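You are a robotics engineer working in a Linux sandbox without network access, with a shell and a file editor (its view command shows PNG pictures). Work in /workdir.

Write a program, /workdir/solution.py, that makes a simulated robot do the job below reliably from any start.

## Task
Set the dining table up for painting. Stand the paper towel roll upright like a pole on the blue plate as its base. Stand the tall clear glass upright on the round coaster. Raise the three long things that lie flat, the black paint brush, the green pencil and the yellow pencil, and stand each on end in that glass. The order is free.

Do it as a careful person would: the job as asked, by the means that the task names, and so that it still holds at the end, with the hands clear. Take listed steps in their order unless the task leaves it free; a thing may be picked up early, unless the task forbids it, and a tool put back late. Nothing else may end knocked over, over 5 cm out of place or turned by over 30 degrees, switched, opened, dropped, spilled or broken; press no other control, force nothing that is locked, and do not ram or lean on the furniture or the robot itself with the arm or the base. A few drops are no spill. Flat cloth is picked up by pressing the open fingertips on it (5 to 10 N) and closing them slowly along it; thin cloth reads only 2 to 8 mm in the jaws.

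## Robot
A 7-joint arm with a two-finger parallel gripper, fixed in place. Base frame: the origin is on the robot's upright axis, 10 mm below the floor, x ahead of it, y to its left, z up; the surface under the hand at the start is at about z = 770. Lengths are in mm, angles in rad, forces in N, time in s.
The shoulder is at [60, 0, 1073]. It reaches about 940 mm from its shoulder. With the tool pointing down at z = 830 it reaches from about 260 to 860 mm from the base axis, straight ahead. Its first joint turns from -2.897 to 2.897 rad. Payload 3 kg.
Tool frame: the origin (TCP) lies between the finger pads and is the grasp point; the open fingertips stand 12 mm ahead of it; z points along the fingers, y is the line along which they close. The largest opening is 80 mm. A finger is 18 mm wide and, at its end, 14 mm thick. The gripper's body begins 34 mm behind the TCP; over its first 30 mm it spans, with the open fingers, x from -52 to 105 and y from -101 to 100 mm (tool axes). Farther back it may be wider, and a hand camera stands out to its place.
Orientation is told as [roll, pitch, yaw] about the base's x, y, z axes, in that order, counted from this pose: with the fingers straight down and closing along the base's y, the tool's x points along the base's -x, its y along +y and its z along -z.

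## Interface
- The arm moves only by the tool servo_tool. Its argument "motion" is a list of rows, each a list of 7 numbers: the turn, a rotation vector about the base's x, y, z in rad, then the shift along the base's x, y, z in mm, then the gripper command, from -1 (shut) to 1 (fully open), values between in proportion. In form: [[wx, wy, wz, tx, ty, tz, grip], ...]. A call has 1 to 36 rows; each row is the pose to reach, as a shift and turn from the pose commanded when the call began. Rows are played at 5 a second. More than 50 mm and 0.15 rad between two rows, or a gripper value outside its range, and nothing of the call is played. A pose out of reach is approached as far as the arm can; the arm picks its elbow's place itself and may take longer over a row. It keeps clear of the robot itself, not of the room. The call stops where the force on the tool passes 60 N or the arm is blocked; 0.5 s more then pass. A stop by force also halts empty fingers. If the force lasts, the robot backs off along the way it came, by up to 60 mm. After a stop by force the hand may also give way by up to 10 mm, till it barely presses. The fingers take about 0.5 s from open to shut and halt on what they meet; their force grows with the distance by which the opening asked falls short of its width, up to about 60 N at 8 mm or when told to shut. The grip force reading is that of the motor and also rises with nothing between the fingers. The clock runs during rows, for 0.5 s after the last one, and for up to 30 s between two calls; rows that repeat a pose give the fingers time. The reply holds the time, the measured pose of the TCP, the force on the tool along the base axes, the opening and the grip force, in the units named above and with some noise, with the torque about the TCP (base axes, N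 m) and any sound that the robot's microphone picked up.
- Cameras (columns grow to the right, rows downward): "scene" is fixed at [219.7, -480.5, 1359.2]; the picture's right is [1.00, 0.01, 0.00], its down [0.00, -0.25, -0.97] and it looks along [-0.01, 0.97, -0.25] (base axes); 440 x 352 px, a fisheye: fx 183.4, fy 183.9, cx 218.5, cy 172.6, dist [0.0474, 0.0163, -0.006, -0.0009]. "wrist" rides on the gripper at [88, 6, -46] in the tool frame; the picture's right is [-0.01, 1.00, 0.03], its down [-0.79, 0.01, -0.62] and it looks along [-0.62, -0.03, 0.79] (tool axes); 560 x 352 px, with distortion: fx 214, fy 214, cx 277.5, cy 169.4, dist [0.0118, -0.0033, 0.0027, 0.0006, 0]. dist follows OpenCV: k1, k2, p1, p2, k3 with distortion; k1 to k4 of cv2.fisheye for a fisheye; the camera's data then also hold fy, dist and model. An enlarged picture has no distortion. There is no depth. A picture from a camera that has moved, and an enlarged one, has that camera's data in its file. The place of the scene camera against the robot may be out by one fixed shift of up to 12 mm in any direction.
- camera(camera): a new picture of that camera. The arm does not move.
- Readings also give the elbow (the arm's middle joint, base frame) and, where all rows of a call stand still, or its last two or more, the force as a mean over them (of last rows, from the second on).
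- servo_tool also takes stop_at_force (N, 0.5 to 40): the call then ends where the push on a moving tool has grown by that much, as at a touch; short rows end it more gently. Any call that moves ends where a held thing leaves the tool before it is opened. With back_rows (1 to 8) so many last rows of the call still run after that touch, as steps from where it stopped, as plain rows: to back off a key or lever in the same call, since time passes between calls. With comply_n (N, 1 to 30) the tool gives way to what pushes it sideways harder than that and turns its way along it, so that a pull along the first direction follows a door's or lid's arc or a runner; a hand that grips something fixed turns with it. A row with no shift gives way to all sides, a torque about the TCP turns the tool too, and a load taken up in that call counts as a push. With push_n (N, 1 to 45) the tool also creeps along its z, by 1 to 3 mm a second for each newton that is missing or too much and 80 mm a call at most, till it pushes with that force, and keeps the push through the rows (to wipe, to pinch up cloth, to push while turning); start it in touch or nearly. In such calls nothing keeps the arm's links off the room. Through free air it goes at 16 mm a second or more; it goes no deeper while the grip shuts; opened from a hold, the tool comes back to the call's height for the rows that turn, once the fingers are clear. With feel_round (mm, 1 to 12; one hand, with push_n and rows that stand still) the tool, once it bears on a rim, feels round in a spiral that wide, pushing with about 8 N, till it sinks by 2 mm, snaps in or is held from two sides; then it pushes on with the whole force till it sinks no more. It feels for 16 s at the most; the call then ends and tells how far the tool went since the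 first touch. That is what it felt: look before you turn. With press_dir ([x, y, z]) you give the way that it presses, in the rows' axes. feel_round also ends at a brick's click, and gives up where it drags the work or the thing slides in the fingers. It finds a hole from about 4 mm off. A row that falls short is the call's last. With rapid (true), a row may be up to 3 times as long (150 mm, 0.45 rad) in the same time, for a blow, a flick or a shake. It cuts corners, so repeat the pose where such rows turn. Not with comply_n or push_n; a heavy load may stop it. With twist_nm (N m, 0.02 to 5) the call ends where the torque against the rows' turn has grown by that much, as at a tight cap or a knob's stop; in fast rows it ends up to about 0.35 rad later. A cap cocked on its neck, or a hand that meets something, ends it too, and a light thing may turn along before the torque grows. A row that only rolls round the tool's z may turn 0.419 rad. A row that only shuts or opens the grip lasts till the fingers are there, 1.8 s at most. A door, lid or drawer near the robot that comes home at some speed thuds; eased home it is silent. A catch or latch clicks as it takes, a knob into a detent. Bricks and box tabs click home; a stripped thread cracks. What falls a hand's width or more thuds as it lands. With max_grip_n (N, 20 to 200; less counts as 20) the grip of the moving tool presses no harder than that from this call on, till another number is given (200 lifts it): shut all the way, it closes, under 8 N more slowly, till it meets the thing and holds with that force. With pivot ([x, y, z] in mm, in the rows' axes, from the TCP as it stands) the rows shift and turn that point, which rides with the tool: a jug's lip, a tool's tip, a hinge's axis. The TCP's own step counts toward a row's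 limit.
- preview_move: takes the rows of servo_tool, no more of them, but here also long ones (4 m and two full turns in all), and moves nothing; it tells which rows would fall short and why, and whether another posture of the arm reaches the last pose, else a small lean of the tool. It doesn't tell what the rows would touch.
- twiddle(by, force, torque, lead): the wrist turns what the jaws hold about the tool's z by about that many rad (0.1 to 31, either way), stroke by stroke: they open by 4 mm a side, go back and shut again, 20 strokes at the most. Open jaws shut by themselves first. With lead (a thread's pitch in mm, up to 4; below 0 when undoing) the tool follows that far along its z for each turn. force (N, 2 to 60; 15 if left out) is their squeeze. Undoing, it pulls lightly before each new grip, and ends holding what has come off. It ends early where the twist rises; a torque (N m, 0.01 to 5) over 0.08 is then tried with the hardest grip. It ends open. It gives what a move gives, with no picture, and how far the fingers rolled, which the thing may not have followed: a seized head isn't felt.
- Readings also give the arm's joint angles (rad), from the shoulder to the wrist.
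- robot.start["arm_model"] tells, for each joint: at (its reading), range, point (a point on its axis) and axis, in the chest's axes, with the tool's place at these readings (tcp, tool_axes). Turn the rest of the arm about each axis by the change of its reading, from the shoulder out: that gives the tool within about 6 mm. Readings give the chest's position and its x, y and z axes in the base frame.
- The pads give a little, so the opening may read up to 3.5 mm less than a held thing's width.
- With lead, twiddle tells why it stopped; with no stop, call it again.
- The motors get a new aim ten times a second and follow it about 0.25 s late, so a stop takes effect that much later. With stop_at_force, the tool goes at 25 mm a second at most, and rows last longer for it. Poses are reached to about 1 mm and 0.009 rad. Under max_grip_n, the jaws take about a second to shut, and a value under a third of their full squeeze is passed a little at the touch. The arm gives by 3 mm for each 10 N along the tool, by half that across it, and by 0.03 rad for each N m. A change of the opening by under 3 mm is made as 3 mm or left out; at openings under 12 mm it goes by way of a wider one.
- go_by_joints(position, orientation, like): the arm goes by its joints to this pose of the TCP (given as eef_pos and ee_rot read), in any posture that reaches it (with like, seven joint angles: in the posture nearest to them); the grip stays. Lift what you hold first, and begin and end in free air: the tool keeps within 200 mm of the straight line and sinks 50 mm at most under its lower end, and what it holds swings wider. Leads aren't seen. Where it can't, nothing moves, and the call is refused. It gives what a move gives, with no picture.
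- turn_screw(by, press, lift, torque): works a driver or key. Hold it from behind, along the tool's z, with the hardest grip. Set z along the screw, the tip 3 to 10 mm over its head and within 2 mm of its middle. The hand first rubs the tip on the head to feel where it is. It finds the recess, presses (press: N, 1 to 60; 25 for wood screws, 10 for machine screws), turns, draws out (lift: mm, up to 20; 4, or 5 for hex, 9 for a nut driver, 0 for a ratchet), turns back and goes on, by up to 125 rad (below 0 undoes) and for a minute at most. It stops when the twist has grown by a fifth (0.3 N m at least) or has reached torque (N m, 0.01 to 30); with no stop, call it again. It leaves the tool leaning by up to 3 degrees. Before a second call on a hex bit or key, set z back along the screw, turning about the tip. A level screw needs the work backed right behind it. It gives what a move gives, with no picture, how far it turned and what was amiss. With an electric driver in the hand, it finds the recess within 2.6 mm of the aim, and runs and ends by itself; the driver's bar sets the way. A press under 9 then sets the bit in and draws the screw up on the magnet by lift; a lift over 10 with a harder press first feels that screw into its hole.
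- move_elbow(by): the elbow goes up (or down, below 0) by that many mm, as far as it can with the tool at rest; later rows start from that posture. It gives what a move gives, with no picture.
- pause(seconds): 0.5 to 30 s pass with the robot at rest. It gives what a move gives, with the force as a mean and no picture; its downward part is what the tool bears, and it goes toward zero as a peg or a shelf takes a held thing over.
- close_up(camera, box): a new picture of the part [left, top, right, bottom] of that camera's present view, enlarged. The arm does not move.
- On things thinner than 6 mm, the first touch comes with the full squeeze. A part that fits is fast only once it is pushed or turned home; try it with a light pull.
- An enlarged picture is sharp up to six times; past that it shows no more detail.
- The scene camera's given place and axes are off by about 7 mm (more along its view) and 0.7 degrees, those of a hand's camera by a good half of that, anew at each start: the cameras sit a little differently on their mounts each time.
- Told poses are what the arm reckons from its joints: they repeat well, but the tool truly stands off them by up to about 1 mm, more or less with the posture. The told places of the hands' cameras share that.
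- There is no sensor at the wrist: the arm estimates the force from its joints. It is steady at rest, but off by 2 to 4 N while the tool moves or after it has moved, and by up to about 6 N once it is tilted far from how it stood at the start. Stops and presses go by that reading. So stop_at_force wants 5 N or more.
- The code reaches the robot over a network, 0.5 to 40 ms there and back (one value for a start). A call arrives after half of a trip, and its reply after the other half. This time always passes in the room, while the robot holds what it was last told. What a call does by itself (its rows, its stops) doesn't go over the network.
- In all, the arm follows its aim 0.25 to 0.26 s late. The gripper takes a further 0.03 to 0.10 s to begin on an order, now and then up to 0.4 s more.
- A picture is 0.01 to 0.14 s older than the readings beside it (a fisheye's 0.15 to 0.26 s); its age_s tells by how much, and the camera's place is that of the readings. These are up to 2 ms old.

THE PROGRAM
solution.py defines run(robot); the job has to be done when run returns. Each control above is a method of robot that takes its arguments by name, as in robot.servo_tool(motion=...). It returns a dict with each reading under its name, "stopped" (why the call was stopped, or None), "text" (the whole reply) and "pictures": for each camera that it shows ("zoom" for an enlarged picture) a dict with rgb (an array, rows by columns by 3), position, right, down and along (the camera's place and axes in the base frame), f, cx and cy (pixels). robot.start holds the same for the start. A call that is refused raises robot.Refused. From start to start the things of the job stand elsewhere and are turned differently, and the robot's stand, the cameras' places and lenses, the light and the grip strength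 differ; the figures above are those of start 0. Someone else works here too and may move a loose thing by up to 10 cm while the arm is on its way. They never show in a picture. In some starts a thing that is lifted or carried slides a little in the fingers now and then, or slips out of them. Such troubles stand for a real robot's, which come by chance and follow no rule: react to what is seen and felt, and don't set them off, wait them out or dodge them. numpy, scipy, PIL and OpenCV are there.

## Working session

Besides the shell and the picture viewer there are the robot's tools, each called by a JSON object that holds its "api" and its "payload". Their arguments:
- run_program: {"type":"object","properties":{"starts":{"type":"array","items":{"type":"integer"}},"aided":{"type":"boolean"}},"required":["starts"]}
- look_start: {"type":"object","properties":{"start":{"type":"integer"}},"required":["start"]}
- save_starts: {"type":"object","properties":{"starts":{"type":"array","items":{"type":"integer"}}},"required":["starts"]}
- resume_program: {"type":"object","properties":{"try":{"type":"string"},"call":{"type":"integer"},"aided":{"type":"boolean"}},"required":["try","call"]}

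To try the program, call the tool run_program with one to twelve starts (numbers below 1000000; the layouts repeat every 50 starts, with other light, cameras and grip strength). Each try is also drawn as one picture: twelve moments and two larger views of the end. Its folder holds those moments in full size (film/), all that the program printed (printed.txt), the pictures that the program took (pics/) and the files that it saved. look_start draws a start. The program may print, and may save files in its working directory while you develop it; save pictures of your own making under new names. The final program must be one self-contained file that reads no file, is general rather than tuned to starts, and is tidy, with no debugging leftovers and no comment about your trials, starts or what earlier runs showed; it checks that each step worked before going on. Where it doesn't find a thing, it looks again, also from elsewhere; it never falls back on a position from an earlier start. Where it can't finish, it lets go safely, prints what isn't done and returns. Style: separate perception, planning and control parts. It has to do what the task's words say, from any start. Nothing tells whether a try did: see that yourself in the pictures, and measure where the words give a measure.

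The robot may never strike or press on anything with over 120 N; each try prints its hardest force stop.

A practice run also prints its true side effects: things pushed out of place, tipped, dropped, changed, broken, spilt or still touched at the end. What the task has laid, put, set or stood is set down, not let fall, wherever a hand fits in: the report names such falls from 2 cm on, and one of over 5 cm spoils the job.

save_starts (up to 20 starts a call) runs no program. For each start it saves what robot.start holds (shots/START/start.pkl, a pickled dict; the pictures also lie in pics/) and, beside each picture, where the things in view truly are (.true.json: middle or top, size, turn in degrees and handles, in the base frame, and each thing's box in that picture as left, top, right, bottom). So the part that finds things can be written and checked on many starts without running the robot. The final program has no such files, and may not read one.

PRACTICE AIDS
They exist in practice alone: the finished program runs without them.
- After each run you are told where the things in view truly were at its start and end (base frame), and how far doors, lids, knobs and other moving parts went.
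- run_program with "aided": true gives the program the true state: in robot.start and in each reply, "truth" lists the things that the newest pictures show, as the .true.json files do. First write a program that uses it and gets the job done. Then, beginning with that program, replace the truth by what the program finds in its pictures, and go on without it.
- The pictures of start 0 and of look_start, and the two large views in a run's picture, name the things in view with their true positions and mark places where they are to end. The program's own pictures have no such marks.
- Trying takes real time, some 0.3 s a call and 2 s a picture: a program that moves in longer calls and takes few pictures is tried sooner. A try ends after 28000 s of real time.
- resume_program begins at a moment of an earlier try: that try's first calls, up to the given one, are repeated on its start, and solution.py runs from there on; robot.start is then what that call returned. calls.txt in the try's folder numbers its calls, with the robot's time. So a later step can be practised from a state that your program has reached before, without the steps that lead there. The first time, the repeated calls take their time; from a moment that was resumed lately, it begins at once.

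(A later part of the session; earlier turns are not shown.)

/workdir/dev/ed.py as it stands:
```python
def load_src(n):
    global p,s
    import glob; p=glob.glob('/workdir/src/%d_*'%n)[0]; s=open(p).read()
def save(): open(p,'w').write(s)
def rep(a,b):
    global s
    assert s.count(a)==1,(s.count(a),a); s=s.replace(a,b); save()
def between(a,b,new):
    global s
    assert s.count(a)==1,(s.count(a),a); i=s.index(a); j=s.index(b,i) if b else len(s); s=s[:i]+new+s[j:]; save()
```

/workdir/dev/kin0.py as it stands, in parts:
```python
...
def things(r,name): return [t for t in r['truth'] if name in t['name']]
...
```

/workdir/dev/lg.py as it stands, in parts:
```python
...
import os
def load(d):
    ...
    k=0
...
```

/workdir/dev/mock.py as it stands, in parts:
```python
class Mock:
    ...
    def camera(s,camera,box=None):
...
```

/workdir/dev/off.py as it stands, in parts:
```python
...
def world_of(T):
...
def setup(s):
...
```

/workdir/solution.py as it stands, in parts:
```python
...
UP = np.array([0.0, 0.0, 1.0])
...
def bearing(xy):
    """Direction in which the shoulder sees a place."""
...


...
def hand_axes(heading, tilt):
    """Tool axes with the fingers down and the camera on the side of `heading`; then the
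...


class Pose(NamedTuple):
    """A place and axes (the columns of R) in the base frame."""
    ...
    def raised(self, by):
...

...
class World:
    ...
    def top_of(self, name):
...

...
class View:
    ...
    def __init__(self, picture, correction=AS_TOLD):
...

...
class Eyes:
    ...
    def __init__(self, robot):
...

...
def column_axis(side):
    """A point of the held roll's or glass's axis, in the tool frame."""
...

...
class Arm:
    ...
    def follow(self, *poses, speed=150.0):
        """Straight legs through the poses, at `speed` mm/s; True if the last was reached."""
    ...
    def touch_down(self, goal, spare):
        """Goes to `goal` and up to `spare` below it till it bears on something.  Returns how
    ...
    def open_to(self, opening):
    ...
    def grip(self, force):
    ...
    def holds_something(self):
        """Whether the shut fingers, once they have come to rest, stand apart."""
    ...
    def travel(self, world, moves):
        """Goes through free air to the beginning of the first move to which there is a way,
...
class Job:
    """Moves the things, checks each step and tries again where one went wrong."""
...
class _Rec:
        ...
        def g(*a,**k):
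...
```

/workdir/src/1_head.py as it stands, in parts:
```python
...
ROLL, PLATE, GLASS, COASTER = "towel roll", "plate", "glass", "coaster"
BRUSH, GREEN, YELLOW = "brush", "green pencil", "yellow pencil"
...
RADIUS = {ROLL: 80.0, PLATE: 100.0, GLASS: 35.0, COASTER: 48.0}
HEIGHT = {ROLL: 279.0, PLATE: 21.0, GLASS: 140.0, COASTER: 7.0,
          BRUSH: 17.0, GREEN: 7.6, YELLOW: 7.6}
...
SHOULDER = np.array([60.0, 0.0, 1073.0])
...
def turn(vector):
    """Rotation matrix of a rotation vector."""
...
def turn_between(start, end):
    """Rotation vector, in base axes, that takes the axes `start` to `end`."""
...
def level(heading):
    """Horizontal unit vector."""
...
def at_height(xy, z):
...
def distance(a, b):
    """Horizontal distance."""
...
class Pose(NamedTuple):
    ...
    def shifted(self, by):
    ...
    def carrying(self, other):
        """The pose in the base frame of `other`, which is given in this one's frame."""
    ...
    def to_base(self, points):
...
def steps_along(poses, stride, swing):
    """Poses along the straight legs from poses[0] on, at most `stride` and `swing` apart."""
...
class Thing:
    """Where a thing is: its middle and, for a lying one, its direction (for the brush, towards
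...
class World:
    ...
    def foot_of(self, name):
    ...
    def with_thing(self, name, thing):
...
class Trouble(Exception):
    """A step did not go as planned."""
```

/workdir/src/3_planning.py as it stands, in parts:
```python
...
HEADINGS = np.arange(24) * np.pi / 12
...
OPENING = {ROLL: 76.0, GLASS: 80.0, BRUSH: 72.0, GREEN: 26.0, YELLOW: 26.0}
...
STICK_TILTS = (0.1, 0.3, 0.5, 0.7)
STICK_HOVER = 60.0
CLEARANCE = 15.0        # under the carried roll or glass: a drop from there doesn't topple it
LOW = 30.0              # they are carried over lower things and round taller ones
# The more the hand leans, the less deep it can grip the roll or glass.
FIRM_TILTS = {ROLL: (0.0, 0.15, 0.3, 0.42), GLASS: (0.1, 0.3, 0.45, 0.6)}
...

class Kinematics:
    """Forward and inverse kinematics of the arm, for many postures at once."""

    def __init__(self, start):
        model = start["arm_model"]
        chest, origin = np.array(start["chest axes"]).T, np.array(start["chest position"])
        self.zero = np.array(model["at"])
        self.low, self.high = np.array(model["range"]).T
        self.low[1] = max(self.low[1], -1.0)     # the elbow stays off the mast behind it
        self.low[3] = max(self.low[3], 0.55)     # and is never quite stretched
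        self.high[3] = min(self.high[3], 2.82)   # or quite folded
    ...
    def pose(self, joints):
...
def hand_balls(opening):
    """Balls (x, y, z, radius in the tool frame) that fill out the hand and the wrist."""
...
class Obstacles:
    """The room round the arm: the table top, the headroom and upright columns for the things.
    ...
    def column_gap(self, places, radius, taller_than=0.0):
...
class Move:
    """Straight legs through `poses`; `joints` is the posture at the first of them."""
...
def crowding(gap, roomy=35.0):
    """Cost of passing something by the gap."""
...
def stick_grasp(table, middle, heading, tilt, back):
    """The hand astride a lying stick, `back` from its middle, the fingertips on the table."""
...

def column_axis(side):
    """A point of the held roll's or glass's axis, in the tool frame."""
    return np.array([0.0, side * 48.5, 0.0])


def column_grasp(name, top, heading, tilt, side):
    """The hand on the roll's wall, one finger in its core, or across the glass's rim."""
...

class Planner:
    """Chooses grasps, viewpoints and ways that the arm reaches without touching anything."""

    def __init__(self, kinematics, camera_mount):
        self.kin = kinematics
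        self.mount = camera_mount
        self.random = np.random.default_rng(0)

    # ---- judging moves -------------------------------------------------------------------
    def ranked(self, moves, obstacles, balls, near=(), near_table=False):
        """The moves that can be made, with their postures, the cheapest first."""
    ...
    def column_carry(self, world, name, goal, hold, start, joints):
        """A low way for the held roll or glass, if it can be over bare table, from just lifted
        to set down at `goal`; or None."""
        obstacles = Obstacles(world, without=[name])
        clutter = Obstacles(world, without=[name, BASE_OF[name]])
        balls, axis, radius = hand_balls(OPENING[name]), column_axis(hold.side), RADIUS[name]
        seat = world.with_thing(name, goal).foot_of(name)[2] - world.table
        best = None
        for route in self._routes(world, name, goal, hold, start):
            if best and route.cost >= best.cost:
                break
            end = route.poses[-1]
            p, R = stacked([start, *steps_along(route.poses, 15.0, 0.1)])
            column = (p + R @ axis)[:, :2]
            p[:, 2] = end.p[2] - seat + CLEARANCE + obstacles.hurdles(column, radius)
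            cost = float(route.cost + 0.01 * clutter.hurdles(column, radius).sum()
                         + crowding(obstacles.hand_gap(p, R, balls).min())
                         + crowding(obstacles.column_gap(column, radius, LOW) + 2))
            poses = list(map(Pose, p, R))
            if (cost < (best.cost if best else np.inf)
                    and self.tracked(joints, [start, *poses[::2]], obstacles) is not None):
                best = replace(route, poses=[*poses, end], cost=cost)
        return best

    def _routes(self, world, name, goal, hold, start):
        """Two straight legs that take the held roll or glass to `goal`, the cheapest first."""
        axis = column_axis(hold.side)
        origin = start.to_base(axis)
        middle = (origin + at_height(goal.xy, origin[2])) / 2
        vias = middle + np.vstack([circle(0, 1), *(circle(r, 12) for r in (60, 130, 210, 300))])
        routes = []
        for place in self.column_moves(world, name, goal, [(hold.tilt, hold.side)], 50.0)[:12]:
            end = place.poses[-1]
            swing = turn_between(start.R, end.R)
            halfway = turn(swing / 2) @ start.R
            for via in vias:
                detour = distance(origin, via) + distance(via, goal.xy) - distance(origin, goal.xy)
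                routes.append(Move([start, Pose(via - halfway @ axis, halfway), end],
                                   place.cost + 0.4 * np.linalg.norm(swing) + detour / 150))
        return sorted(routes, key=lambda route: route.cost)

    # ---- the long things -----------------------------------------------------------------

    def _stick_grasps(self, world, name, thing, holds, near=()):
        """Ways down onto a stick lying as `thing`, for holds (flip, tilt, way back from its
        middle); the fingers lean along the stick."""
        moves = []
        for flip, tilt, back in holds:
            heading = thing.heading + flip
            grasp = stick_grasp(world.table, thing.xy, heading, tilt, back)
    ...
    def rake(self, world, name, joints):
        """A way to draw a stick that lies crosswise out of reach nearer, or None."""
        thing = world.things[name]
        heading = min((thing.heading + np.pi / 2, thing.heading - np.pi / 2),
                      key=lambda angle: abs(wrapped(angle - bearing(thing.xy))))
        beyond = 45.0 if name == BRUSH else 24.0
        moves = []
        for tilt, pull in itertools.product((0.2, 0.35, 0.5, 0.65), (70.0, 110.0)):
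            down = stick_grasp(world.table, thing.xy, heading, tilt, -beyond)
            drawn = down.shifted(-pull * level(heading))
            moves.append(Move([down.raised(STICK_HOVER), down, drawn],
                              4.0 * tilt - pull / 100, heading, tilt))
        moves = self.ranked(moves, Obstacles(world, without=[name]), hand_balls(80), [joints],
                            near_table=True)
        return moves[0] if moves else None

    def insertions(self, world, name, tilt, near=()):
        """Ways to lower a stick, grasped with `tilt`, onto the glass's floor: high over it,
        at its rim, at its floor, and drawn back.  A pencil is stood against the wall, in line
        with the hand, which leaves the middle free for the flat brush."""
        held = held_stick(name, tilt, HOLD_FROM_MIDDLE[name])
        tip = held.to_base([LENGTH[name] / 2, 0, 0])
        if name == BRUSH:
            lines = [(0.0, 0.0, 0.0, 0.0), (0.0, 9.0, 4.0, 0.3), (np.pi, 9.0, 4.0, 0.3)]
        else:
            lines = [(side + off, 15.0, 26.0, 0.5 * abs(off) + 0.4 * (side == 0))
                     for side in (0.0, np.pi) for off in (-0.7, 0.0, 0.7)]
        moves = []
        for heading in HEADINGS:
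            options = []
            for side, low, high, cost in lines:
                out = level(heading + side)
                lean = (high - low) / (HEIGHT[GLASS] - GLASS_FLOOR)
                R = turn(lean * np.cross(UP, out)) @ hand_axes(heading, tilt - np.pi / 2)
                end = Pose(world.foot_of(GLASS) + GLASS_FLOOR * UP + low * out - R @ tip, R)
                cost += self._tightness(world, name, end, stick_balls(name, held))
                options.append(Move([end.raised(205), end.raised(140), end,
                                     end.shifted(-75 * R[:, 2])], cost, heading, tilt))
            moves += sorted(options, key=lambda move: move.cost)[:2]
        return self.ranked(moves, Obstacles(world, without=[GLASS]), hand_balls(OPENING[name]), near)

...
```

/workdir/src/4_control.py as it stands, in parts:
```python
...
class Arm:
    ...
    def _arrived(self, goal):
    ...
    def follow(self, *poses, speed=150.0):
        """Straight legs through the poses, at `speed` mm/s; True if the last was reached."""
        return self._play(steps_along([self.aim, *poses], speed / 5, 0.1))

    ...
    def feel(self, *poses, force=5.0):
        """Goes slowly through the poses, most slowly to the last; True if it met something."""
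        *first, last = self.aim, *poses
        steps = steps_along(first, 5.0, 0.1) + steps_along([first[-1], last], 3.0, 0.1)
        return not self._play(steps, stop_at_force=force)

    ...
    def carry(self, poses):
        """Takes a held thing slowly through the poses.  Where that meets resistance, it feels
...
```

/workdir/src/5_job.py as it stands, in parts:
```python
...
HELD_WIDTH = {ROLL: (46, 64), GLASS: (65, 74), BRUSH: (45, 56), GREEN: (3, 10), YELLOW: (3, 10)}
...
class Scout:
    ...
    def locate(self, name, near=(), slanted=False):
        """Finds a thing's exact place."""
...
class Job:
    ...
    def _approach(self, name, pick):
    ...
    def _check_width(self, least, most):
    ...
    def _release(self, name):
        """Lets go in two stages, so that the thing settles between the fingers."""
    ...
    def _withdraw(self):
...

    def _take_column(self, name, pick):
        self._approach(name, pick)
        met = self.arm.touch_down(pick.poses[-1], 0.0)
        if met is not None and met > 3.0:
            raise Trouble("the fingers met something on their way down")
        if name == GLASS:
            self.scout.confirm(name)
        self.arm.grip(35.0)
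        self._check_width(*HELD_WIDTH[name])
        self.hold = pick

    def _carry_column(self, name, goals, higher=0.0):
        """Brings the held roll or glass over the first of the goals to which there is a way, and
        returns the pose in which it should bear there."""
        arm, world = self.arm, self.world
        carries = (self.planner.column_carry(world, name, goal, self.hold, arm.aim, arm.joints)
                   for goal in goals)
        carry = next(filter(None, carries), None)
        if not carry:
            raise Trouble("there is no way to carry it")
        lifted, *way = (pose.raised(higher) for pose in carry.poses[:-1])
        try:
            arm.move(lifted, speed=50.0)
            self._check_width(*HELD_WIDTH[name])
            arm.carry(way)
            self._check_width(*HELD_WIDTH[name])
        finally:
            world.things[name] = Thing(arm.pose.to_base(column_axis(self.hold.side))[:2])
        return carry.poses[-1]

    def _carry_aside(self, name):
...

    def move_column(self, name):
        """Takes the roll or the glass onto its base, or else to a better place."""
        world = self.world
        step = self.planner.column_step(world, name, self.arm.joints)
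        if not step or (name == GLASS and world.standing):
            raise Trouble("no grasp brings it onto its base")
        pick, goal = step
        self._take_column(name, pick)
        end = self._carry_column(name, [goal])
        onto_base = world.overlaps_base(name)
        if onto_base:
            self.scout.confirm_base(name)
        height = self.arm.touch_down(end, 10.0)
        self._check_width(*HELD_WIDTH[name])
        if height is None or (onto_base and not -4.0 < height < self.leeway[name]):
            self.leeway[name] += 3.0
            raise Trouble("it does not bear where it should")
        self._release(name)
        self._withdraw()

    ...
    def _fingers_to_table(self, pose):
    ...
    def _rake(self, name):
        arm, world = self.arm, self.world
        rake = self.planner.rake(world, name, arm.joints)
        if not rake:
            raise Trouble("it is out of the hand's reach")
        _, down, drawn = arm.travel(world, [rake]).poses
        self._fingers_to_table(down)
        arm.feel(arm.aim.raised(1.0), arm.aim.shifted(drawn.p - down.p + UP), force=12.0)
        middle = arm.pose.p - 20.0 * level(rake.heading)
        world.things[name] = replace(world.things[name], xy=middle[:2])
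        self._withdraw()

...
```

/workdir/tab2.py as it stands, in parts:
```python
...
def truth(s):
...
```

View /tmp/s.png

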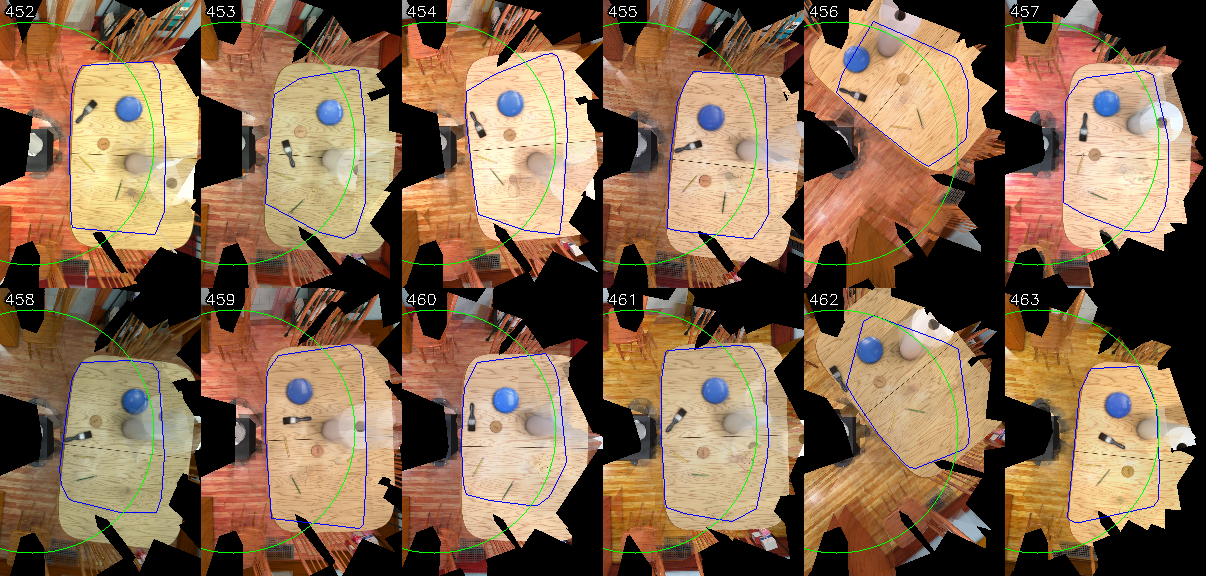

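```bash
cd /workdir && export OMP_NUM_THREADS=1 OPENBLAS_NUM_THREADS=1; for r in 015_start422 022_start452 022_start456 022_start462; do grep "search towel" runs/$r/dbg.txt | head -6 | sed 's/search towel roll<find_near//; s/ h0.*/)/' | tr '\n' ';'; echo; done
cat > /tmp/a.py <<'E'
exec(open('/workdir/dev/off.py').read())
st,P,w,q=setup(0)
D={n:[] for n in HEIGHT}
for s in range(50):
    ww=world_of(truth(s))
    for n in D: D[n].append(distance(ww.things[n].xy,SHOULDER))
for n in D: print(n,np.percentile(D[n],[0,25,50,75,90,100]).round())
w.things={ROLL:w.things[ROLL],GLASS:Thing(np.array([500,600.]))}
for name in (ROLL,GLASS):
  for t in (0.15,0.3,0.42,0.52,0.6,0.7,0.8,0.9,1.0,1.15,1.4):
    d=780
    for d in range(780,1000,4):
        top=at_height((60+d,0),w.table+HEIGHT[name])
        mv=[Move([column_grasp(name,top,h,t,s)],heading=h) for h in HEADINGS for s in ((-1,1) if name==ROLL else (0,))]
        r=P.ranked(mv,Obstacles(w,without=[ROLL,GLASS]),hand_balls(76))
        if not r: break
        h=r[0].heading
    print(name[:5],t,d-4,round(np.degrees(h)),end='; ')
E
python /tmp/a.py
```

```text
46  0.59 (859.8 295.4);56  0.52 (860.0 295.2);59  0.10 (841.9 327.2);66  0.55 (889.5 201.4);68  0.54 (890.0 201.6);71  0.80 (888.9 202.4);
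46  0.85 (873.6 152.4);58  0.87 (874.0 152.4);61  0.20 (834.2 152.4);68  0.89 (776.8 149.4);70  0.88 (776.9 149.2);73  0.89 (776.6 149.7);
48  0.89 (465.6 -776.9);60  0.88 (465.4 -776.5);63  0.00 (491.4 -750.5);72  0.89 (409.3 -802.4);74  0.90 (409.2 -802.1);77  0.87 (407.7 -802.0);
49  0.87 (643.8 -656.7);61  0.89 (644.0 -656.7);64  0.00 (666.0 -633.7);72  0.84 (697.5 -675.2);74  0.86 (698.1 -675.3);80  0.86 (697.6 -675.5);
towel roll [672. 789. 815. 844. 870. 884.]
plate [512. 630. 702. 792. 822. 841.]
glass [601. 703. 782. 835. 862. 879.]
coaster [352. 524. 575. 629. 698. 833.]
brush [301. 371. 416. 468. 548. 700.]
green pencil [519. 622. 696. 758. 801. 843.]
yellow pencil [374. 453. 499. 534. 563. 637.]
towel 0.15 844 300; towel 0.3 864 315; towel 0.42 884 330; towel 0.52 900 330; towel 0.6 912 330; towel 0.7 924 330; towel 0.8 932 330; towel 0.9 944 330; towel 1.0 948 330; towel 1.15 956 330; towel 1.4 956 330; glass 0.15 832 0; glass 0.3 860 0; glass 0.42 880 0; glass 0.52 892 0; glass 0.6 904 0; glass 0.7 912 0; glass 0.8 920 0; glass 0.9 924 0; glass 1.0 924 0; glass 1.15 920 345; glass 1.4 920 330; 
```

```bash
cd /workdir && cat dev/e7.py | head -30; sed -n 78,84p runs/022_start462/calls.txt | cut -c1-100; grep -h "travel <_approach" runs/022_start455/dbg.txt | head -3; grep -h "grip <_take_col" runs/022_start455/dbg.txt | head -3
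```

```text
def run(robot):
    arm=Arm(robot,None); g=arm.aim
    def st():
        t=[t for t in arm.reading.get('truth',[]) if 'roll' in t['name']][0]
        return '%d°%s w%.0f'%(t['tilt'],np.round((np.array(t['centre'])-arm.pose.p)@np.column_stack([np.cross(g.R[:,1],UP),g.R[:,1],UP])).astype(int),arm.width)
    robot.camera(camera='wrist')
    for force,deeper in ((35,0),(50,0),(70,0),(25,0),(35,6),(50,6),(35,0)):
        arm.follow(g.raised(-deeper),speed=30); arm.grip(force); o=[force,deeper,arm.reading['finger_force'],st()]
        ok=arm.follow(arm.aim.raised(30),speed=50); o.append(st())
        a=arm.aim; b=a.shifted(np.array([-30,-50,0])); ok=ok and not arm.feel(b,a,a,force=8); o.append(st())
        if ok: ok=arm.follow(b,a,speed=100); o.append(st())
        if not ok: o.append(arm.reading['stopped'])
        o.append(arm.touch_down(g.raised(-deeper),8)); arm.open_to(arm.width+6); arm.open_to(72); arm.follow(g,speed=30); print(*o)
78 114.1 s close_up
79 116.1 s go_by_joints
80 116.1 s close_up
81 132.2 s pause
82 133.7 s servo_tool
83 136.1 s go_by_joints
84 136.1 s close_up
76 travel <_approach Move(c2.8 h330 t0.52)
96 travel <_approach Move(c1.4 h300 t0.15)
116 travel <_approach Move(c1.3 h315 t0.30)
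79 grip <_take_column 57.50
99 grip <_take_column 52.80
120 grip <_take_column 68.40
```

```bash
cd /workdir && export OMP_NUM_THREADS=1 OPENBLAS_NUM_THREADS=1; cat > dev/resume.py <<'E'
# resume.py RUN CALL experiment.py : builds solution.py with a Job restored from a log
exec(open('/workdir/dev/lg.py').read())
import base64
L=pickle.load(open('runs/%s/log.pkl'%sys.argv[1],'rb')); i=int(sys.argv[2])
blob=base64.b64encode(pickle.dumps((L[0]['r'],L[i+1]['world']))).decode()
s=''.join(open(f).read() for f in sorted(glob.glob('src/*.py')))+'''
import pickle,base64
def restored(robot):
    st,w=pickle.loads(base64.b64decode(%r)); st['pictures']['wrist']['rgb']=np.zeros((352,560,3),np.uint8)
    class R:
        start=st
        def __getattr__(s,n): return getattr(robot,n)
    j=Job(R()); j.arm.__init__(robot,j.planner); W=j.world
    W.table=w['table']; W.things={n:Thing(*t[:2]) for n,t in w['things'].items()}; W.standing=w['standing']; W.outline=w['outline']; j.scout.eyes.correction=Pose(*w['corr'])
    return j
'''%blob+open(sys.argv[3]).read()
open('solution.py','w').write(s)
E
cat > dev/e8.py <<'E'
def run(robot):
    j=restored(robot); arm,W,P=j.arm,j.world,j.planner
    def st():
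        t=[t for t in arm.reading.get('truth',[]) if 'roll' in t['name']]
        return 'w%.0f F%s '%(arm.width,np.round(arm.reading['contact_force']))+(t and '%d°%s'%(t[0]['tilt'],np.round(t[0]['centre'])) or '')
    top=W.top_of(ROLL); b=bearing(top); print(top)
    for t,depth in ((0.8,3.),(0.9,0.)):
        mv=[]
        for h in b+np.array([-.5,-.25,0,.25,.5]):
            for s in (-1,1):
                R=hand_axes(h,t); g=Pose(top-R@column_axis(s)-depth*UP,R); mv.append(Move([g.raised(45),g],0,h,t,s))
        mv=P.ranked(mv,Obstacles(W,without=[ROLL]),hand_balls(80),[arm.joints])
        if not mv: print('none',t); continue
        m=arm.travel(W,mv); robot.camera(camera='wrist'); g=m.poses[1]
        o=[t,round(m.heading-b,2),arm.touch_down(g,0),st()]; arm.grip(35); o.append(st())
        o.append(arm.follow(arm.aim.raised(15),speed=30)); o.append(st()); arm.holds_something(); o.append(st())
        o.append(arm.touch_down(g,3)); arm.open_to(70); arm.open_to(80); arm.follow(m.poses[0],speed=40); o.append(st()); print(*o,sep=' | ')
        top=np.array([t for t in arm.reading['truth'] if 'roll' in t['name']][0]['centre'])+139.5*UP
E
python dev/resume.py 022_start462 79 dev/e8.py
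```

```text
(no output)
```

{"api": "resume_program", "payload": {"try": "022_start462", "call": 79, "aided": true}}

```text
start 462: the program ran to its end; ended at 158 s after 31 calls; force stops 0; side effects: none; picture: runs/023_start462/film.png
truly, at the start (base frame, mm): paper towel roll middle [643.0, -658.0, 907.0], turned -118.0 degrees; waffle plate middle [327.0, -644.0, 780.0], turned 1.0 degrees; water glass middle [657.0, -345.0, 838.0], turned 153.0 degrees; coaster middle [403.0, -404.0, 771.0], turned 20.0 degrees; paint brush middle [81.0, -423.0, 776.0], turned -120.0 degrees; pencil middle [689.0, -172.0, 772.0], turned 11.0 degrees; pencil middle [499.0, -83.0, 772.0], turned -75.0 degrees
truly, at the end (base frame, mm): paper towel roll middle [689.0, -686.0, 907.0], turned -120.0 degrees; waffle plate middle [327.0, -644.0, 780.0], turned 1.0 degrees; water glass middle [657.0, -345.0, 838.0], turned 153.0 degrees; coaster middle [403.0, -404.0, 771.0], turned 20.0 degrees; paint brush middle [81.0, -423.0, 776.0], turned -120.0 degrees; pencil middle [499.0, -83.0, 772.0], turned -75.0 degrees
[ 698.05757245 -675.33259991 1045.52312892]
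0.8 | -0.5 | 7.476871082768639 | w80 F[-1.  1.  1.] 0°[ 698. -676.  907.] | w55 F[ 1. -0.  1.] 1°[ 699. -678.  908.] | True | w53 F[-1.  0. -2.] 1°[ 699. -678.  922.] | w53 F[-1.  0. -2.] 1°[ 699. -678.  922.] | 8.176871082768685 | w80 F[-2. -0. -1.] 0°[ 702. -678.  907.]
0.9 | -0.5 | 11.700000000000045 | w80 F[-0. -0.  1.] 0°[ 702. -678.  907.] | w52 F[-0. -1.  3.] 0°[ 702. -680.  907.] | False | w0 F[0. 1. 0.] 0°[ 689. -685.  907.] | w0 F[0. 1. 0.] 0°[ 689. -685.  907.] | 12.0 | w80 F[-1.  1.  0.] 0°[ 689. -686.  907.]
```

```bash
cd /workdir && export OMP_NUM_THREADS=1 OPENBLAS_NUM_THREADS=1; cat > /tmp/e.py <<'E'
exec(open('/workdir/dev/ed.py').read())
load_src(3)
between('# The more the hand leans','\n\nclass Kinematics','''# For tilts of the hand: how deep under the top of the roll or glass the TCP can be, and how far
# short of its axis.
COLUMN_HOLDS = {ROLL: [(0.0, 16, 0), (0.35, 12, 0), (0.6, 7, 0), (0.8, -5, 9), (1.0, -6, 12)],
                GLASS: [(0.0, 20, 0), (0.35, 17, 0), (0.6, 11, 0), (0.8, 7, 0), (1.0, 14, 8)]}
FIRM_TILTS = {ROLL: (0.0, 0.15, 0.3, 0.42), GLASS: (0.1, 0.3, 0.45, 0.6)}
SHALLOW_TILTS = {ROLL: (0.52, 0.6), GLASS: (0.8, 1.0)}
''')
between('def column_axis(side):','class Planner','''def held_column(name, tilt, side):
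    """The middle of the grasped roll's or glass's top, in the tool frame."""
    tilts, depths, shorts = np.transpose(COLUMN_HOLDS[name])
    return np.array([np.interp(tilt, tilts, shorts), -48.5 * side,
                     np.interp(tilt, tilts, depths)]) @ hand_axes(0.0, tilt)


def column_grasp(name, top, heading, tilt, side):
    """The hand on the roll's wall, one finger in its core, or across the glass's rim."""
    R = hand_axes(heading, tilt)
    return Pose(top - R @ held_column(name, tilt, side), R)


''')
rep('''        balls, axis, radius = hand_balls(OPENING[name]), column_axis(hold.side), RADIUS[name]
''','''        balls, radius = hand_balls(OPENING[name]), RADIUS[name]
''')
rep('column = (p + R @ axis)[:, :2]','column = (p + R @ held_column(name, hold.tilt, hold.side))[:, :2]')
rep('''        axis = column_axis(hold.side)
        origin = start.to_base(axis)
''','''        held = held_column(name, hold.tilt, hold.side)
        origin = start.to_base(held)
''')
rep('via - halfway @ axis','via - halfway @ held')
rep('''    # ---- the long things''','''    def roll_tipping(self, world, joints):
        """For a roll too far away to be gripped, a way to hook a fingertip into its core, tip it
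        towards the robot till the fingers fit round its wall, and stand it up there; or None."""
        obstacles, foot = Obstacles(world, without=[ROLL]), world.foot_of(ROLL)
        moves = []
        for (off, side), aside, nearer in itertools.product(
                ((-0.5, -1), (0.5, 1)), (-0.5, 0.0, 0.5), (40.0, 55.0, 70.0)):
            heading, out = bearing(foot) + off, level(bearing(foot) + aside)
            edge, poses = foot - RADIUS[ROLL] * out, []
            for tilt, lean in np.linspace((1.0, 0.0), (0.52, nearer / HEIGHT[ROLL]), 4):
                grasp = column_grasp(ROLL, world.top_of(ROLL), heading, tilt, side)
                poses.append(Pose(edge, turn(lean * np.cross(out, UP))).carrying(grasp.shifted(-edge)))
            stood = grasp.shifted(-nearer * out)
            room = obstacles.column_gap((foot - nearer * out)[None, :2], RADIUS[ROLL])
            moves.append(Move([poses[0].raised(50), *poses, stood.raised(2 * CLEARANCE), stood],
                              abs(aside) + float(crowding(room)), heading, tilt, side))
        moves = self.ranked(moves, obstacles, hand_balls(80), [joints])
        return moves[0] if moves else None

    # ---- the long things''')
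load_src(5)
rep('''            world.things[name] = Thing(arm.pose.to_base(column_axis(self.hold.side))[:2])
        return carry.poses[-1]
''','''            self._note_column(name)
        return carry.poses[-1]
''')
rep('''    def _carry_column(self''','''    def _note_column(self, name):
        top = self.arm.pose.to_base(held_column(name, self.hold.tilt, self.hold.side))
        self.world.things[name] = Thing(top[:2])

    def _carry_column(self''')
rep('''    def move_column(self, name):''','''    def _fetch_roll(self):
        """Brings a roll that is too far away to be gripped a little nearer."""
        arm = self.arm
        move = self.planner.roll_tipping(self.world, arm.joints)
        if not move:
            raise Trouble("it is out of the hand's reach")
        _, hook, *tipping, lifted, stood = move.poses
        self._approach(ROLL, move)
        self._come_down(hook)
        arm.feel(*tipping, force=15.0)
        arm.grip(35.0)
        self._check_width(*HELD_WIDTH[ROLL])
        self.hold = move
        arm.move(arm.aim.raised(CLEARANCE), lifted, speed=20.0)
        self._note_column(ROLL)
        arm.touch_down(stood, 10.0)
        self._release(ROLL)
        self._withdraw()

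    def move_column(self, name):''')
rep('''        if not step or (name == GLASS and world.standing):''','''        if not step and name == ROLL:
            self._fetch_roll()
            return
        if not step or (name == GLASS and world.standing):''')
rep('''    def _take_column(self, name, pick):
        self._approach(name, pick)
        met = self.arm.touch_down(pick.poses[-1], 0.0)
        if met is not None and met > 3.0:
            raise Trouble("the fingers met something on their way down")
''','''    def _come_down(self, grasp):
        met = self.arm.touch_down(grasp, 0.0)
        if met is not None and met > 4.0:
            raise Trouble("the fingers met something on their way down")

    def _take_column(self, name, pick):
        self._approach(name, pick)
        self._come_down(pick.poses[-1])
''')
load_src(4)
rep('''steps_along(first, 5.0, 0.1) + steps_along([first[-1], last], 3.0, 0.1)''','''steps_along(first, 5.0, 0.05) + steps_along([first[-1], last], 2.0, 0.05)''')
rep('''steps_along([self.aim, *poses], speed / 5, 0.1)''','''steps_along([self.aim, *poses], speed / 5, speed / 1500)''')
E
python /tmp/e.py
cat > dev/e8.py <<'E'
def run(robot):
    j=restored(robot); arm,W,P=j.arm,j.world,j.planner
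    def st():
        t=[t for t in arm.reading.get('truth',[]) if 'roll' in t['name']]
        return 'w%.0f F%s '%(arm.width,np.round(arm.reading['contact_force']).astype(int))+(t and '%d° d%.0f z%.0f'%(t[0]['tilt'],distance(t[0]['centre'],SHOULDER),t[0]['centre'][2]) or '')+str(arm.reading['stopped'] or '')[:18]
    play=arm._play
    def pl(*a,**k):
        r=play(*a,**k); print(st(),end=' | '); return r
    for k in (0,1):
        arm._play=pl; j._fetch_roll(); arm._play=play; print()
        j.scout.locate(ROLL)
        if k: break
        b=bearing(W.things[ROLL].xy); d=distance(W.things[ROLL].xy,SHOULDER)
        g=lambda r:Pose(at_height(SHOULDER+r*level(b),W.table+70),hand_axes(b,1.0))
        arm.open_to(20); m=arm.travel(W,P.ranked([Move([g(d-130),g(953-94)])],Obstacles(W,without=[ROLL]),hand_balls(20))); arm.follow(m.poses[1],speed=20); arm.follow(m.poses[0]); arm.open_to(80)
        j.scout.locate(ROLL); print('pushed',st())
E
python dev/resume.py 022_start462 79 dev/e8.py
```

```text
(no output)
```

{"api": "resume_program", "payload": {"try": "022_start462", "call": 79, "aided": true}}

```text
start 462: the program crashed; ended at 137 s after 9 calls; force stops 0; side effects: paper towel is still touched; picture: runs/024_start462/film.png
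truly, at the start (base frame, mm): paper towel roll middle [643.0, -658.0, 907.0], turned -118.0 degrees; waffle plate middle [327.0, -644.0, 780.0], turned 1.0 degrees; water glass middle [657.0, -345.0, 838.0], turned 153.0 degrees; coaster middle [403.0, -404.0, 771.0], turned 20.0 degrees; paint brush middle [81.0, -423.0, 776.0], turned -120.0 degrees; pencil middle [689.0, -172.0, 772.0], turned 11.0 degrees; pencil middle [499.0, -83.0, 772.0], turned -75.0 degrees
truly, at the end (base frame, mm): paper towel roll middle [645.0, -626.0, 921.0], turned -115.0 degrees; waffle plate middle [327.0, -644.0, 780.0], turned 1.0 degrees; water glass middle [657.0, -345.0, 838.0], turned 153.0 degrees; coaster middle [403.0, -404.0, 771.0], turned 20.0 degrees; paint brush middle [81.0, -423.0, 776.0], turned -120.0 degrees; pencil middle [499.0, -83.0, 772.0], turned -75.0 degrees
w76 F[0 0 0] 0° d930 z907 | w76 F[0 2 1] 0° d930 z907stopped in row 15: | w76 F[-1  2  0] 0° d930 z907 | w76 F[0 0 3] 0° d930 z907stopped in row 4:  | w76 F[0 0 6] 11° d901 z915 | w55 F[ 0  0 12] 13° d895 z921 | w54 F[ 0 -1 -3] 2° d857 z921 | Traceback (most recent call last):
  File "<frozen runpy>", line 203, in _run_module_as_main
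  File "<frozen runpy>", line 88, in _run_code
  File "solution.py", line 1972, in run
    arm._play=pl; j._fetch_roll(); arm._play=play; print()
                  ~~~~~~~~~~~~~^^
  File "solution.py", line 1766, in _fetch_roll
    arm.move(arm.aim.raised(CLEARANCE), lifted, speed=20.0)
    ~~~~~~~~^^^^^^^^^^^^^^^^^^^^^^^^^^^^^^^^^^^^^^^^^^^^^^^
  File "solution.py", line 1395, in move
    raise Trouble(f"the arm was stopped: {self.reading['stopped']}")
<run_path>.Trouble: the arm was stopped: None
```

```bash
cd /workdir && sed -i "s/r=play(\*a,\*\*k); print(st(),end=' | '); return r/r=play(*a,**k); print(st(),np.round(arm.pose.p-a[0][-1].p).astype(int),'' if r or arm.reading['stopped'] else (np.round(arm.joints,2),arm.reading['text'][:200]),end=' | '); return r/" dev/e8.py && python dev/resume.py 022_start462 79 dev/e8.py
```

```text
(no output)
```

{"api": "resume_program", "payload": {"try": "022_start462", "call": 79, "aided": true}}

```text
start 462: the program crashed; ended at 135 s after 7 calls; force stops 0; side effects: paper towel is still touched; picture: runs/025_start462/film.png
truly, at the start (base frame, mm): paper towel roll middle [643.0, -658.0, 907.0], turned -118.0 degrees; waffle plate middle [327.0, -644.0, 780.0], turned 1.0 degrees; water glass middle [657.0, -345.0, 838.0], turned 153.0 degrees; coaster middle [403.0, -404.0, 771.0], turned 20.0 degrees; paint brush middle [81.0, -423.0, 776.0], turned -120.0 degrees; pencil middle [689.0, -172.0, 772.0], turned 11.0 degrees; pencil middle [499.0, -83.0, 772.0], turned -75.0 degrees
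truly, at the end (base frame, mm): paper towel roll middle [640.0, -628.0, 919.0], turned -115.0 degrees; waffle plate middle [327.0, -644.0, 780.0], turned 1.0 degrees; water glass middle [657.0, -345.0, 838.0], turned 153.0 degrees; coaster middle [403.0, -404.0, 771.0], turned 20.0 degrees; paint brush middle [81.0, -423.0, 776.0], turned -120.0 degrees; pencil middle [499.0, -83.0, 772.0], turned -75.0 degrees
w76 F[0 0 0] 0° d930 z907 [0 0 0]  | w76 F[0 2 2] 0° d930 z907stopped in row 15: [0 0 2]  | w76 F[-1  1  8] 12° d898 z917 [0 1 4]  | w54 F[-1  0 11] 13° d894 z921 [1 0 7] (array([-0.83,  0.68, -0.05,  1.39, -0.47,  0.38, -2.26]), 'clock: 129.4\neef_pos: [604.4, -637.6, 1049.2]\nee_rot: [-0.19, 0.731, 1.714]\ncontact_force: [-1.1, 0.0, 11.3]\nmean force: [-1.2, 0.41, 8.75]\nft_torque: [0.27, -0.65, 0.02]\ngripper_width: 54.3\nfinger_fo') | w54 F[-2  1 -2] 2° d855 z919 [-1  0 -7] (array([-0.85,  0.76,  0.03,  1.13, -0.37,  0.83, -2.48]), 'clock: 134.7\neef_pos: [602.5, -637.0, 1059.5]\nee_rot: [0.024, 0.52, 1.845]\ncontact_force: [-2.0, 0.8, -2.5]\nft_torque: [0.01, -0.06, 0.03]\ngripper_width: 54.3\nfinger_force: 23.4\njoint angles: [-0.848,') | Traceback (most recent call last):
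  File "<frozen runpy>", line 203, in _run_module_as_main
  File "<frozen runpy>", line 88, in _run_code
  File "solution.py", line 1972, in run
    arm._play=pl; j._fetch_roll(); arm._play=play; print()
                  ~~~~~~~~~~~~~^^
  File "solution.py", line 1766, in _fetch_roll
    arm.move(arm.aim.raised(CLEARANCE), lifted, speed=20.0)
    ~~~~~~~~^^^^^^^^^^^^^^^^^^^^^^^^^^^^^^^^^^^^^^^^^^^^^^^
  File "solution.py", line 1395, in move
    raise Trouble(f"the arm was stopped: {self.reading['stopped']}")
<run_path>.Trouble: the arm was stopped: None
```

```bash
cd /workdir && cat > /tmp/e.py <<'E'
exec(open('/workdir/dev/ed.py').read())
load_src(4)
between('    def _arrived(self, goal):','    def follow(','''    def _arrived(self, goal):
        """Whether a call has ended at its goal, but for what the arm gives under load."""
        pose, load = self.pose, np.linalg.norm(self.reading["contact_force"])
        askew = np.linalg.norm(turn_between(pose.R, goal.R))
        arrived = (not self.reading["stopped"] and askew < 0.04 + load / 200
                   and np.linalg.norm(pose.p - goal.p) < 4.0 + 0.7 * load)
        self.aim = goal if arrived else Pose(pose.p, goal.R if askew < 0.015 else pose.R)
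        return arrived

''')
E
python /tmp/e.py; sed -i "s/\[:200\]/[:0]/" dev/e8.py; python dev/resume.py 022_start462 79 dev/e8.py
```

```text
(no output)
```

{"api": "resume_program", "payload": {"try": "022_start462", "call": 79, "aided": true}}

```text
start 462: the program crashed; ended at 147 s after 17 calls; force stops 0; side effects: none; picture: runs/026_start462/film.png
truly, at the start (base frame, mm): paper towel roll middle [643.0, -658.0, 907.0], turned -118.0 degrees; waffle plate middle [327.0, -644.0, 780.0], turned 1.0 degrees; water glass middle [657.0, -345.0, 838.0], turned 153.0 degrees; coaster middle [403.0, -404.0, 771.0], turned 20.0 degrees; paint brush middle [81.0, -423.0, 776.0], turned -120.0 degrees; pencil middle [689.0, -172.0, 772.0], turned 11.0 degrees; pencil middle [499.0, -83.0, 772.0], turned -75.0 degrees
truly, at the end (base frame, mm): paper towel roll middle [646.0, -624.0, 907.0], turned -117.0 degrees; waffle plate middle [327.0, -644.0, 780.0], turned 1.0 degrees; water glass middle [657.0, -345.0, 838.0], turned 153.0 degrees; coaster middle [403.0, -404.0, 771.0], turned 20.0 degrees; paint brush middle [81.0, -423.0, 776.0], turned -120.0 degrees; pencil middle [499.0, -83.0, 772.0], turned -75.0 degrees
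w76 F[0 0 0] 0° d930 z907 [0 0 0]  | w76 F[1 1 2] 0° d930 z907stopped in row 15: [0 0 2]  | w76 F[0 1 4] 12° d898 z918 [1 0 4]  | w54 F[-1  1 10] 13° d894 z921 [0 0 7]  | w54 F[-2  1 -2] 2° d857 z927 [ 0 -1 -1]  | w54 F[-1 -1 -1] 2° d856 z910stopped in row 8:  [-1  0 22]  | w54 F[-1 -1 -3] 2° d857 z912 [ 1  0 -1]  | w54 F[-1  0 -2] 2° d857 z910stopped in row 6:  [ 0  0 22]  | w61 F[-1  1  2] 1° d857 z908 [0 0 1]  | w69 F[0 1 0] 0° d856 z907 [1 0 0]  | w68 F[-1 -1 -1] 0° d856 z907 [1 0 0]  | w80 F[-1  0  0] 0° d856 z907 [1 0 0]  | 
Traceback (most recent call last):
  File "solution.py", line 1978, in run
    arm.open_to(20); m=arm.travel(W,P.ranked([Move([g(d-130),g(953-94)])],Obstacles(W,without=[ROLL]),hand_balls(20))); arm.follow(m.poses[1],speed=20); arm.follow(m.poses[0]); arm.open_to(80)
                       ~~~~~~~~~~^^^^^^^^^^^^^^^^^^^^^^^^^^^^^^^^^^^^^^^^^^^^^^^^^^^^^^^^^^^^^^^^^^^^^^^^^^^^^^^^^^^^^
  File "solution.py", line 1457, in travel
    raise Trouble("the arm has no free way")
<run_path>.Trouble: the arm has no free way
```

```bash
cd /workdir && sed -i "s/W.table+70),hand_axes(b,1.0)/W.table+90),hand_axes(b,1.35)/; s/g(d-130)/g(d-125)/; s/arm._play=pl; j._f/arm._play=pl if k else play; j._f/" dev/e8.py; python dev/resume.py 022_start462 79 dev/e8.py
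```

```text
(no output)
```

{"api": "resume_program", "payload": {"try": "022_start462", "call": 79, "aided": true}}

```text
start 462: the program crashed; ended at 145 s after 17 calls; force stops 0; side effects: none; picture: runs/027_start462/film.png
truly, at the start (base frame, mm): paper towel roll middle [643.0, -658.0, 907.0], turned -118.0 degrees; waffle plate middle [327.0, -644.0, 780.0], turned 1.0 degrees; water glass middle [657.0, -345.0, 838.0], turned 153.0 degrees; coaster middle [403.0, -404.0, 771.0], turned 20.0 degrees; paint brush middle [81.0, -423.0, 776.0], turned -120.0 degrees; pencil middle [689.0, -172.0, 772.0], turned 11.0 degrees; pencil middle [499.0, -83.0, 772.0], turned -75.0 degrees
truly, at the end (base frame, mm): paper towel roll middle [644.0, -618.0, 907.0], turned -115.0 degrees; waffle plate middle [327.0, -644.0, 780.0], turned 1.0 degrees; water glass middle [657.0, -345.0, 838.0], turned 153.0 degrees; coaster middle [403.0, -404.0, 771.0], turned 20.0 degrees; paint brush middle [81.0, -423.0, 776.0], turned -120.0 degrees; pencil middle [499.0, -83.0, 772.0], turned -75.0 degrees

Traceback (most recent call last):
  File "solution.py", line 1978, in run
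    arm.open_to(20); m=arm.travel(W,P.ranked([Move([g(d-125),g(953-94)])],Obstacles(W,without=[ROLL]),hand_balls(20))); arm.follow(m.poses[1],speed=20); arm.follow(m.poses[0]); arm.open_to(80)
                       ~~~~~~~~~~^^^^^^^^^^^^^^^^^^^^^^^^^^^^^^^^^^^^^^^^^^^^^^^^^^^^^^^^^^^^^^^^^^^^^^^^^^^^^^^^^^^^^
  File "solution.py", line 1457, in travel
    raise Trouble("the arm has no free way")
<run_path>.Trouble: the arm has no free way
```

```bash
cd /workdir && export OMP_NUM_THREADS=1 OPENBLAS_NUM_THREADS=1; cat > /tmp/a.py <<'E'
exec(open('/workdir/dev/off.py').read())
st,P,w,q=setup(0)
w.things={GLASS:Thing(np.array([500,-400.])),ROLL:0}
for d in range(905,985,6):
    w.things[ROLL]=Thing(np.array([60.+d,0])); m=P.roll_tipping(w,q)
    print(d,m and '%.1f %d %d'%(m.cost,np.degrees(m.heading),distance(m.poses[-1].to_base(held_column(ROLL,m.tilt,m.side)),SHOULDER)),end='; ')
w.things[ROLL]=Thing(np.array([760.,-400]))
for n in (GREEN,):
  for a in (0,30,45,60,75,90):
    o=[]
    for f in (lambda:P._stick_grasps(w,n,w.things[n],itertools.product((0,np.pi),STICK_TILTS,[68])),lambda:P.rake(w,n,q)):
        for d in range(760,1000,6):
            w.things[n]=Thing(np.array([60.+d,0]),np.radians(a))
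            if not f(): break
        o.append(d-6)
    print(a,o,end=' ')
E
python /tmp/a.py
```

```text
905 1.2 -28 835; 911 1.2 -28 841; 917 1.2 -28 847; 923 1.2 -28 853; 929 1.2 -28 859; 935 1.3 -28 865; 941 1.3 -28 871; 947 1.4 -28 877; 953 1.7 -28 883; 959 None; 965 None; 971 None; 977 None; 983 None; 0 [958, 790] 30 [934, 832] 45 [904, 844] 60 [868, 856] 75 [820, 862] 90 [790, 862] 
```

```bash
cd /workdir && export OMP_NUM_THREADS=1 OPENBLAS_NUM_THREADS=1; cat > /tmp/e.py <<'E'
exec(open('/workdir/dev/ed.py').read())
load_src(3)
between('        beyond = 45.0 if name','    def insertions(','''        beyond = 45.0 if name == BRUSH else 17.0
        moves = []
        for tilt, along, pull in itertools.product((0.25, 0.45, 0.65, 0.85), (-55.0, 0.0, 55.0),
                                                   (70.0, 110.0)):
            spot = thing.xy + along * level(thing.heading)[:2]
            down = stick_grasp(world.table, spot, heading, tilt, -beyond)
            moves.append(Move([down.raised(STICK_HOVER), down, down.shifted(-pull * level(heading))],
                              4.0 * tilt + (abs(along) - pull) / 100, heading, tilt))
        moves = self.ranked(moves, Obstacles(world, without=[name]), hand_balls(OPENING[name]),
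                            [joints], near_table=True)
        return moves[0] if moves else None

''')
load_src(5)
rep('''        _, down, drawn = arm.travel(world, [rake]).poses
        self._fingers_to_table(down)
        arm.feel(arm.aim.raised(1.0), arm.aim.shifted(drawn.p - down.p + UP), force=12.0)
        middle = arm.pose.p - 20.0 * level(rake.heading)
        world.things[name] = replace(world.things[name], xy=middle[:2])
''','''        _, down, drawn = rake.poses
        self._approach(name, rake)
        self._fingers_to_table(down)
        arm.feel(arm.aim.raised(1.0), arm.aim.shifted(drawn.p - down.p + UP), force=12.0)
        last = world.things[name]
        world.things[name] = Thing(last.xy + (arm.pose.p - down.p)[:2], last.heading)
''')
E
python /tmp/e.py; python /tmp/a.py | sed 's/.*None; //'; echo
python - <<'E'
s=open('/workdir/dev/e8.py').read(); i=s.index('        b=bearing'); j=s.index("        j.scout.locate(ROLL); print('pushed'")
s=s[:i]+'''        b=bearing(W.things[ROLL].xy); m=P.roll_tipping(W.with_thing(ROLL,Thing((SHOULDER+951*level(b))[:2])),arm.joints)
        g=column_grasp(ROLL,W.top_of(ROLL),m.heading,m.tilt,m.side); pk=P.ranked([Move([g.raised(60),g])],Obstacles(W,without=[ROLL]),hand_balls(76))[0]
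        j._take_column(ROLL,pk); arm.follow(g.raised(30),m.poses[-2],m.poses[-3].raised(15),speed=20); arm.touch_down(m.poses[-3],0); j._release(ROLL); arm.open_to(76); arm.follow(*m.poses[-4::-1],speed=15)
'''+s[j:]
open('/workdir/dev/e8.py','w').write(s)
E
python dev/resume.py 022_start462 79 dev/e8.py
```

```text
0 [958, 844] 30 [934, 886] 45 [904, 898] 60 [868, 898] 75 [820, 892] 90 [790, 874] 
```

{"api": "resume_program", "payload": {"try": "022_start462", "call": 79, "aided": true}}

```text
start 462: the program ran to its end; ended at 207 s after 49 calls; force stops 0; side effects: paper towel roll was let fall 5 cm into its place; picture: runs/028_start462/film.png
truly, at the start (base frame, mm): paper towel roll middle [643.0, -658.0, 907.0], turned -118.0 degrees; waffle plate middle [327.0, -644.0, 780.0], turned 1.0 degrees; water glass middle [657.0, -345.0, 838.0], turned 153.0 degrees; coaster middle [403.0, -404.0, 771.0], turned 20.0 degrees; paint brush middle [81.0, -423.0, 776.0], turned -120.0 degrees; pencil middle [689.0, -172.0, 772.0], turned 11.0 degrees; pencil middle [499.0, -83.0, 772.0], turned -75.0 degrees
truly, at the end (base frame, mm): paper towel roll middle [625.0, -637.0, 907.0], turned -122.0 degrees; waffle plate middle [327.0, -644.0, 780.0], turned 1.0 degrees; water glass middle [657.0, -345.0, 838.0], turned 153.0 degrees; coaster middle [403.0, -404.0, 771.0], turned 20.0 degrees; paint brush middle [81.0, -423.0, 776.0], turned -120.0 degrees; pencil middle [499.0, -83.0, 772.0], turned -75.0 degrees

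pushed w76 F[ 0  1 -1] 0° d950 z907
w76 F[0 1 3] 0° d950 z907 [0 0 1]  | w76 F[ 1 -1 13] 8° d914 z916 [ 0  0 10]  | w62 F[ 3 -1 16] 8° d910 z916 [ 1  1 12]  | w61 F[ 0  2 -4] 7° d870 z919 [0 0 0]  | w62 F[ 0  1 -1] 7° d869 z916stopped in row 3:  [ 0  0 37]  | w61 F[ 0  1 -3] 8° d869 z917 [ 0  0 -2]  | w61 F[-1  2 -3] 8° d869 z916stopped in row 3:  [ 0  0 37]  | w67 F[-2  2  0] 8° d869 z916 [0 0 0]  | w75 F[-2  2  2] 8° d870 z917 [0 0 1]  | w75 F[-1  1 -1] 5° d856 z914 [ 0  0 -1]  | w80 F[-1  1 -1] 0° d851 z907 [ 0  0 -1]  |
```

```bash
cd /workdir && export OMP_NUM_THREADS=1 OPENBLAS_NUM_THREADS=1; cat > /tmp/e.py <<'E'
exec(open('/workdir/dev/ed.py').read())
load_src(3)
rep("(0.6, 7, 0), (0.8, -5, 9), (1.0, -6, 12)]","(0.6, 7, 0), (1.0, -6, 12)]")
between('''        obstacles, foot = Obstacles(world, without=[ROLL]), world.foot_of(ROLL)''','    # ---- the long things','''        obstacles, top = Obstacles(world, without=[ROLL]), world.top_of(ROLL)
        moves = []
        for side, aside, nearer in itertools.product((-1, 1), (-0.4, 0.0, 0.4), (70.0, 100.0)):
            out, heading = level(bearing(top) + aside), bearing(top) + 0.85 * side
            hook = column_grasp(ROLL, top, bearing(top) + 0.5 * side, 1.0, side)
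            grasp = column_grasp(ROLL, top, heading, 0.3, side)
            edge = world.foot_of(ROLL) - RADIUS[ROLL] * out
            tipped = Pose(edge, turn(0.23 * np.cross(out, UP))).carrying(Pose(-edge, np.eye(3)))
            stood = grasp.shifted(-nearer * out)
            room = obstacles.column_gap((top - nearer * out)[None, :2], RADIUS[ROLL])
            moves.append(Move([hook.raised(50), hook, tipped.carrying(Pose(hook.p - 4 * UP, grasp.R)),
                               tipped.carrying(grasp), stood.raised(20), stood],
                              abs(aside) + float(crowding(room)), heading, 0.3, side))
        moves = self.ranked(moves, obstacles, hand_balls(OPENING[ROLL]), [joints])
        return moves[0] if moves else None

''')
load_src(5)
rep("arm.move(arm.aim.raised(CLEARANCE), lifted, speed=20.0)","arm.move(arm.aim.raised(10.0), lifted, speed=30.0)")
E
python /tmp/e.py; python /tmp/a.py | sed 's/None; 0.*//'; echo
sed -i "s/print('pushed',st())/print('pushed',st(),arm.reading['text'][-1:])/; s/+str(arm.reading\['stopped'\] or '')\[:18\]/+str(arm.reading['stopped'] or '')[:18]+str([v for k,v in arm.reading.items() if 'sound' in k or 'hear' in k] or '')/; s/j._take_column(ROLL,pk); /j._take_column(ROLL,pk); arm._play=pl; /; s/arm.follow(\*m.poses\[-4::-1\],speed=15)/[arm.follow(p,speed=15) for p in m.poses[-4::-1]]; arm._play=play/" dev/e8.py
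python dev/resume.py 022_start462 79 dev/e8.py
```

```text
905 1.2 -48 805; 911 1.2 -48 811; 917 1.2 -48 817; 923 1.2 -48 823; 929 1.2 -48 829; 935 1.3 -48 835; 941 1.3 -48 841; 947 1.4 -48 847; 953 1.7 -48 853; 959 None; 965 None; 971 None; 977 None; 983 
```

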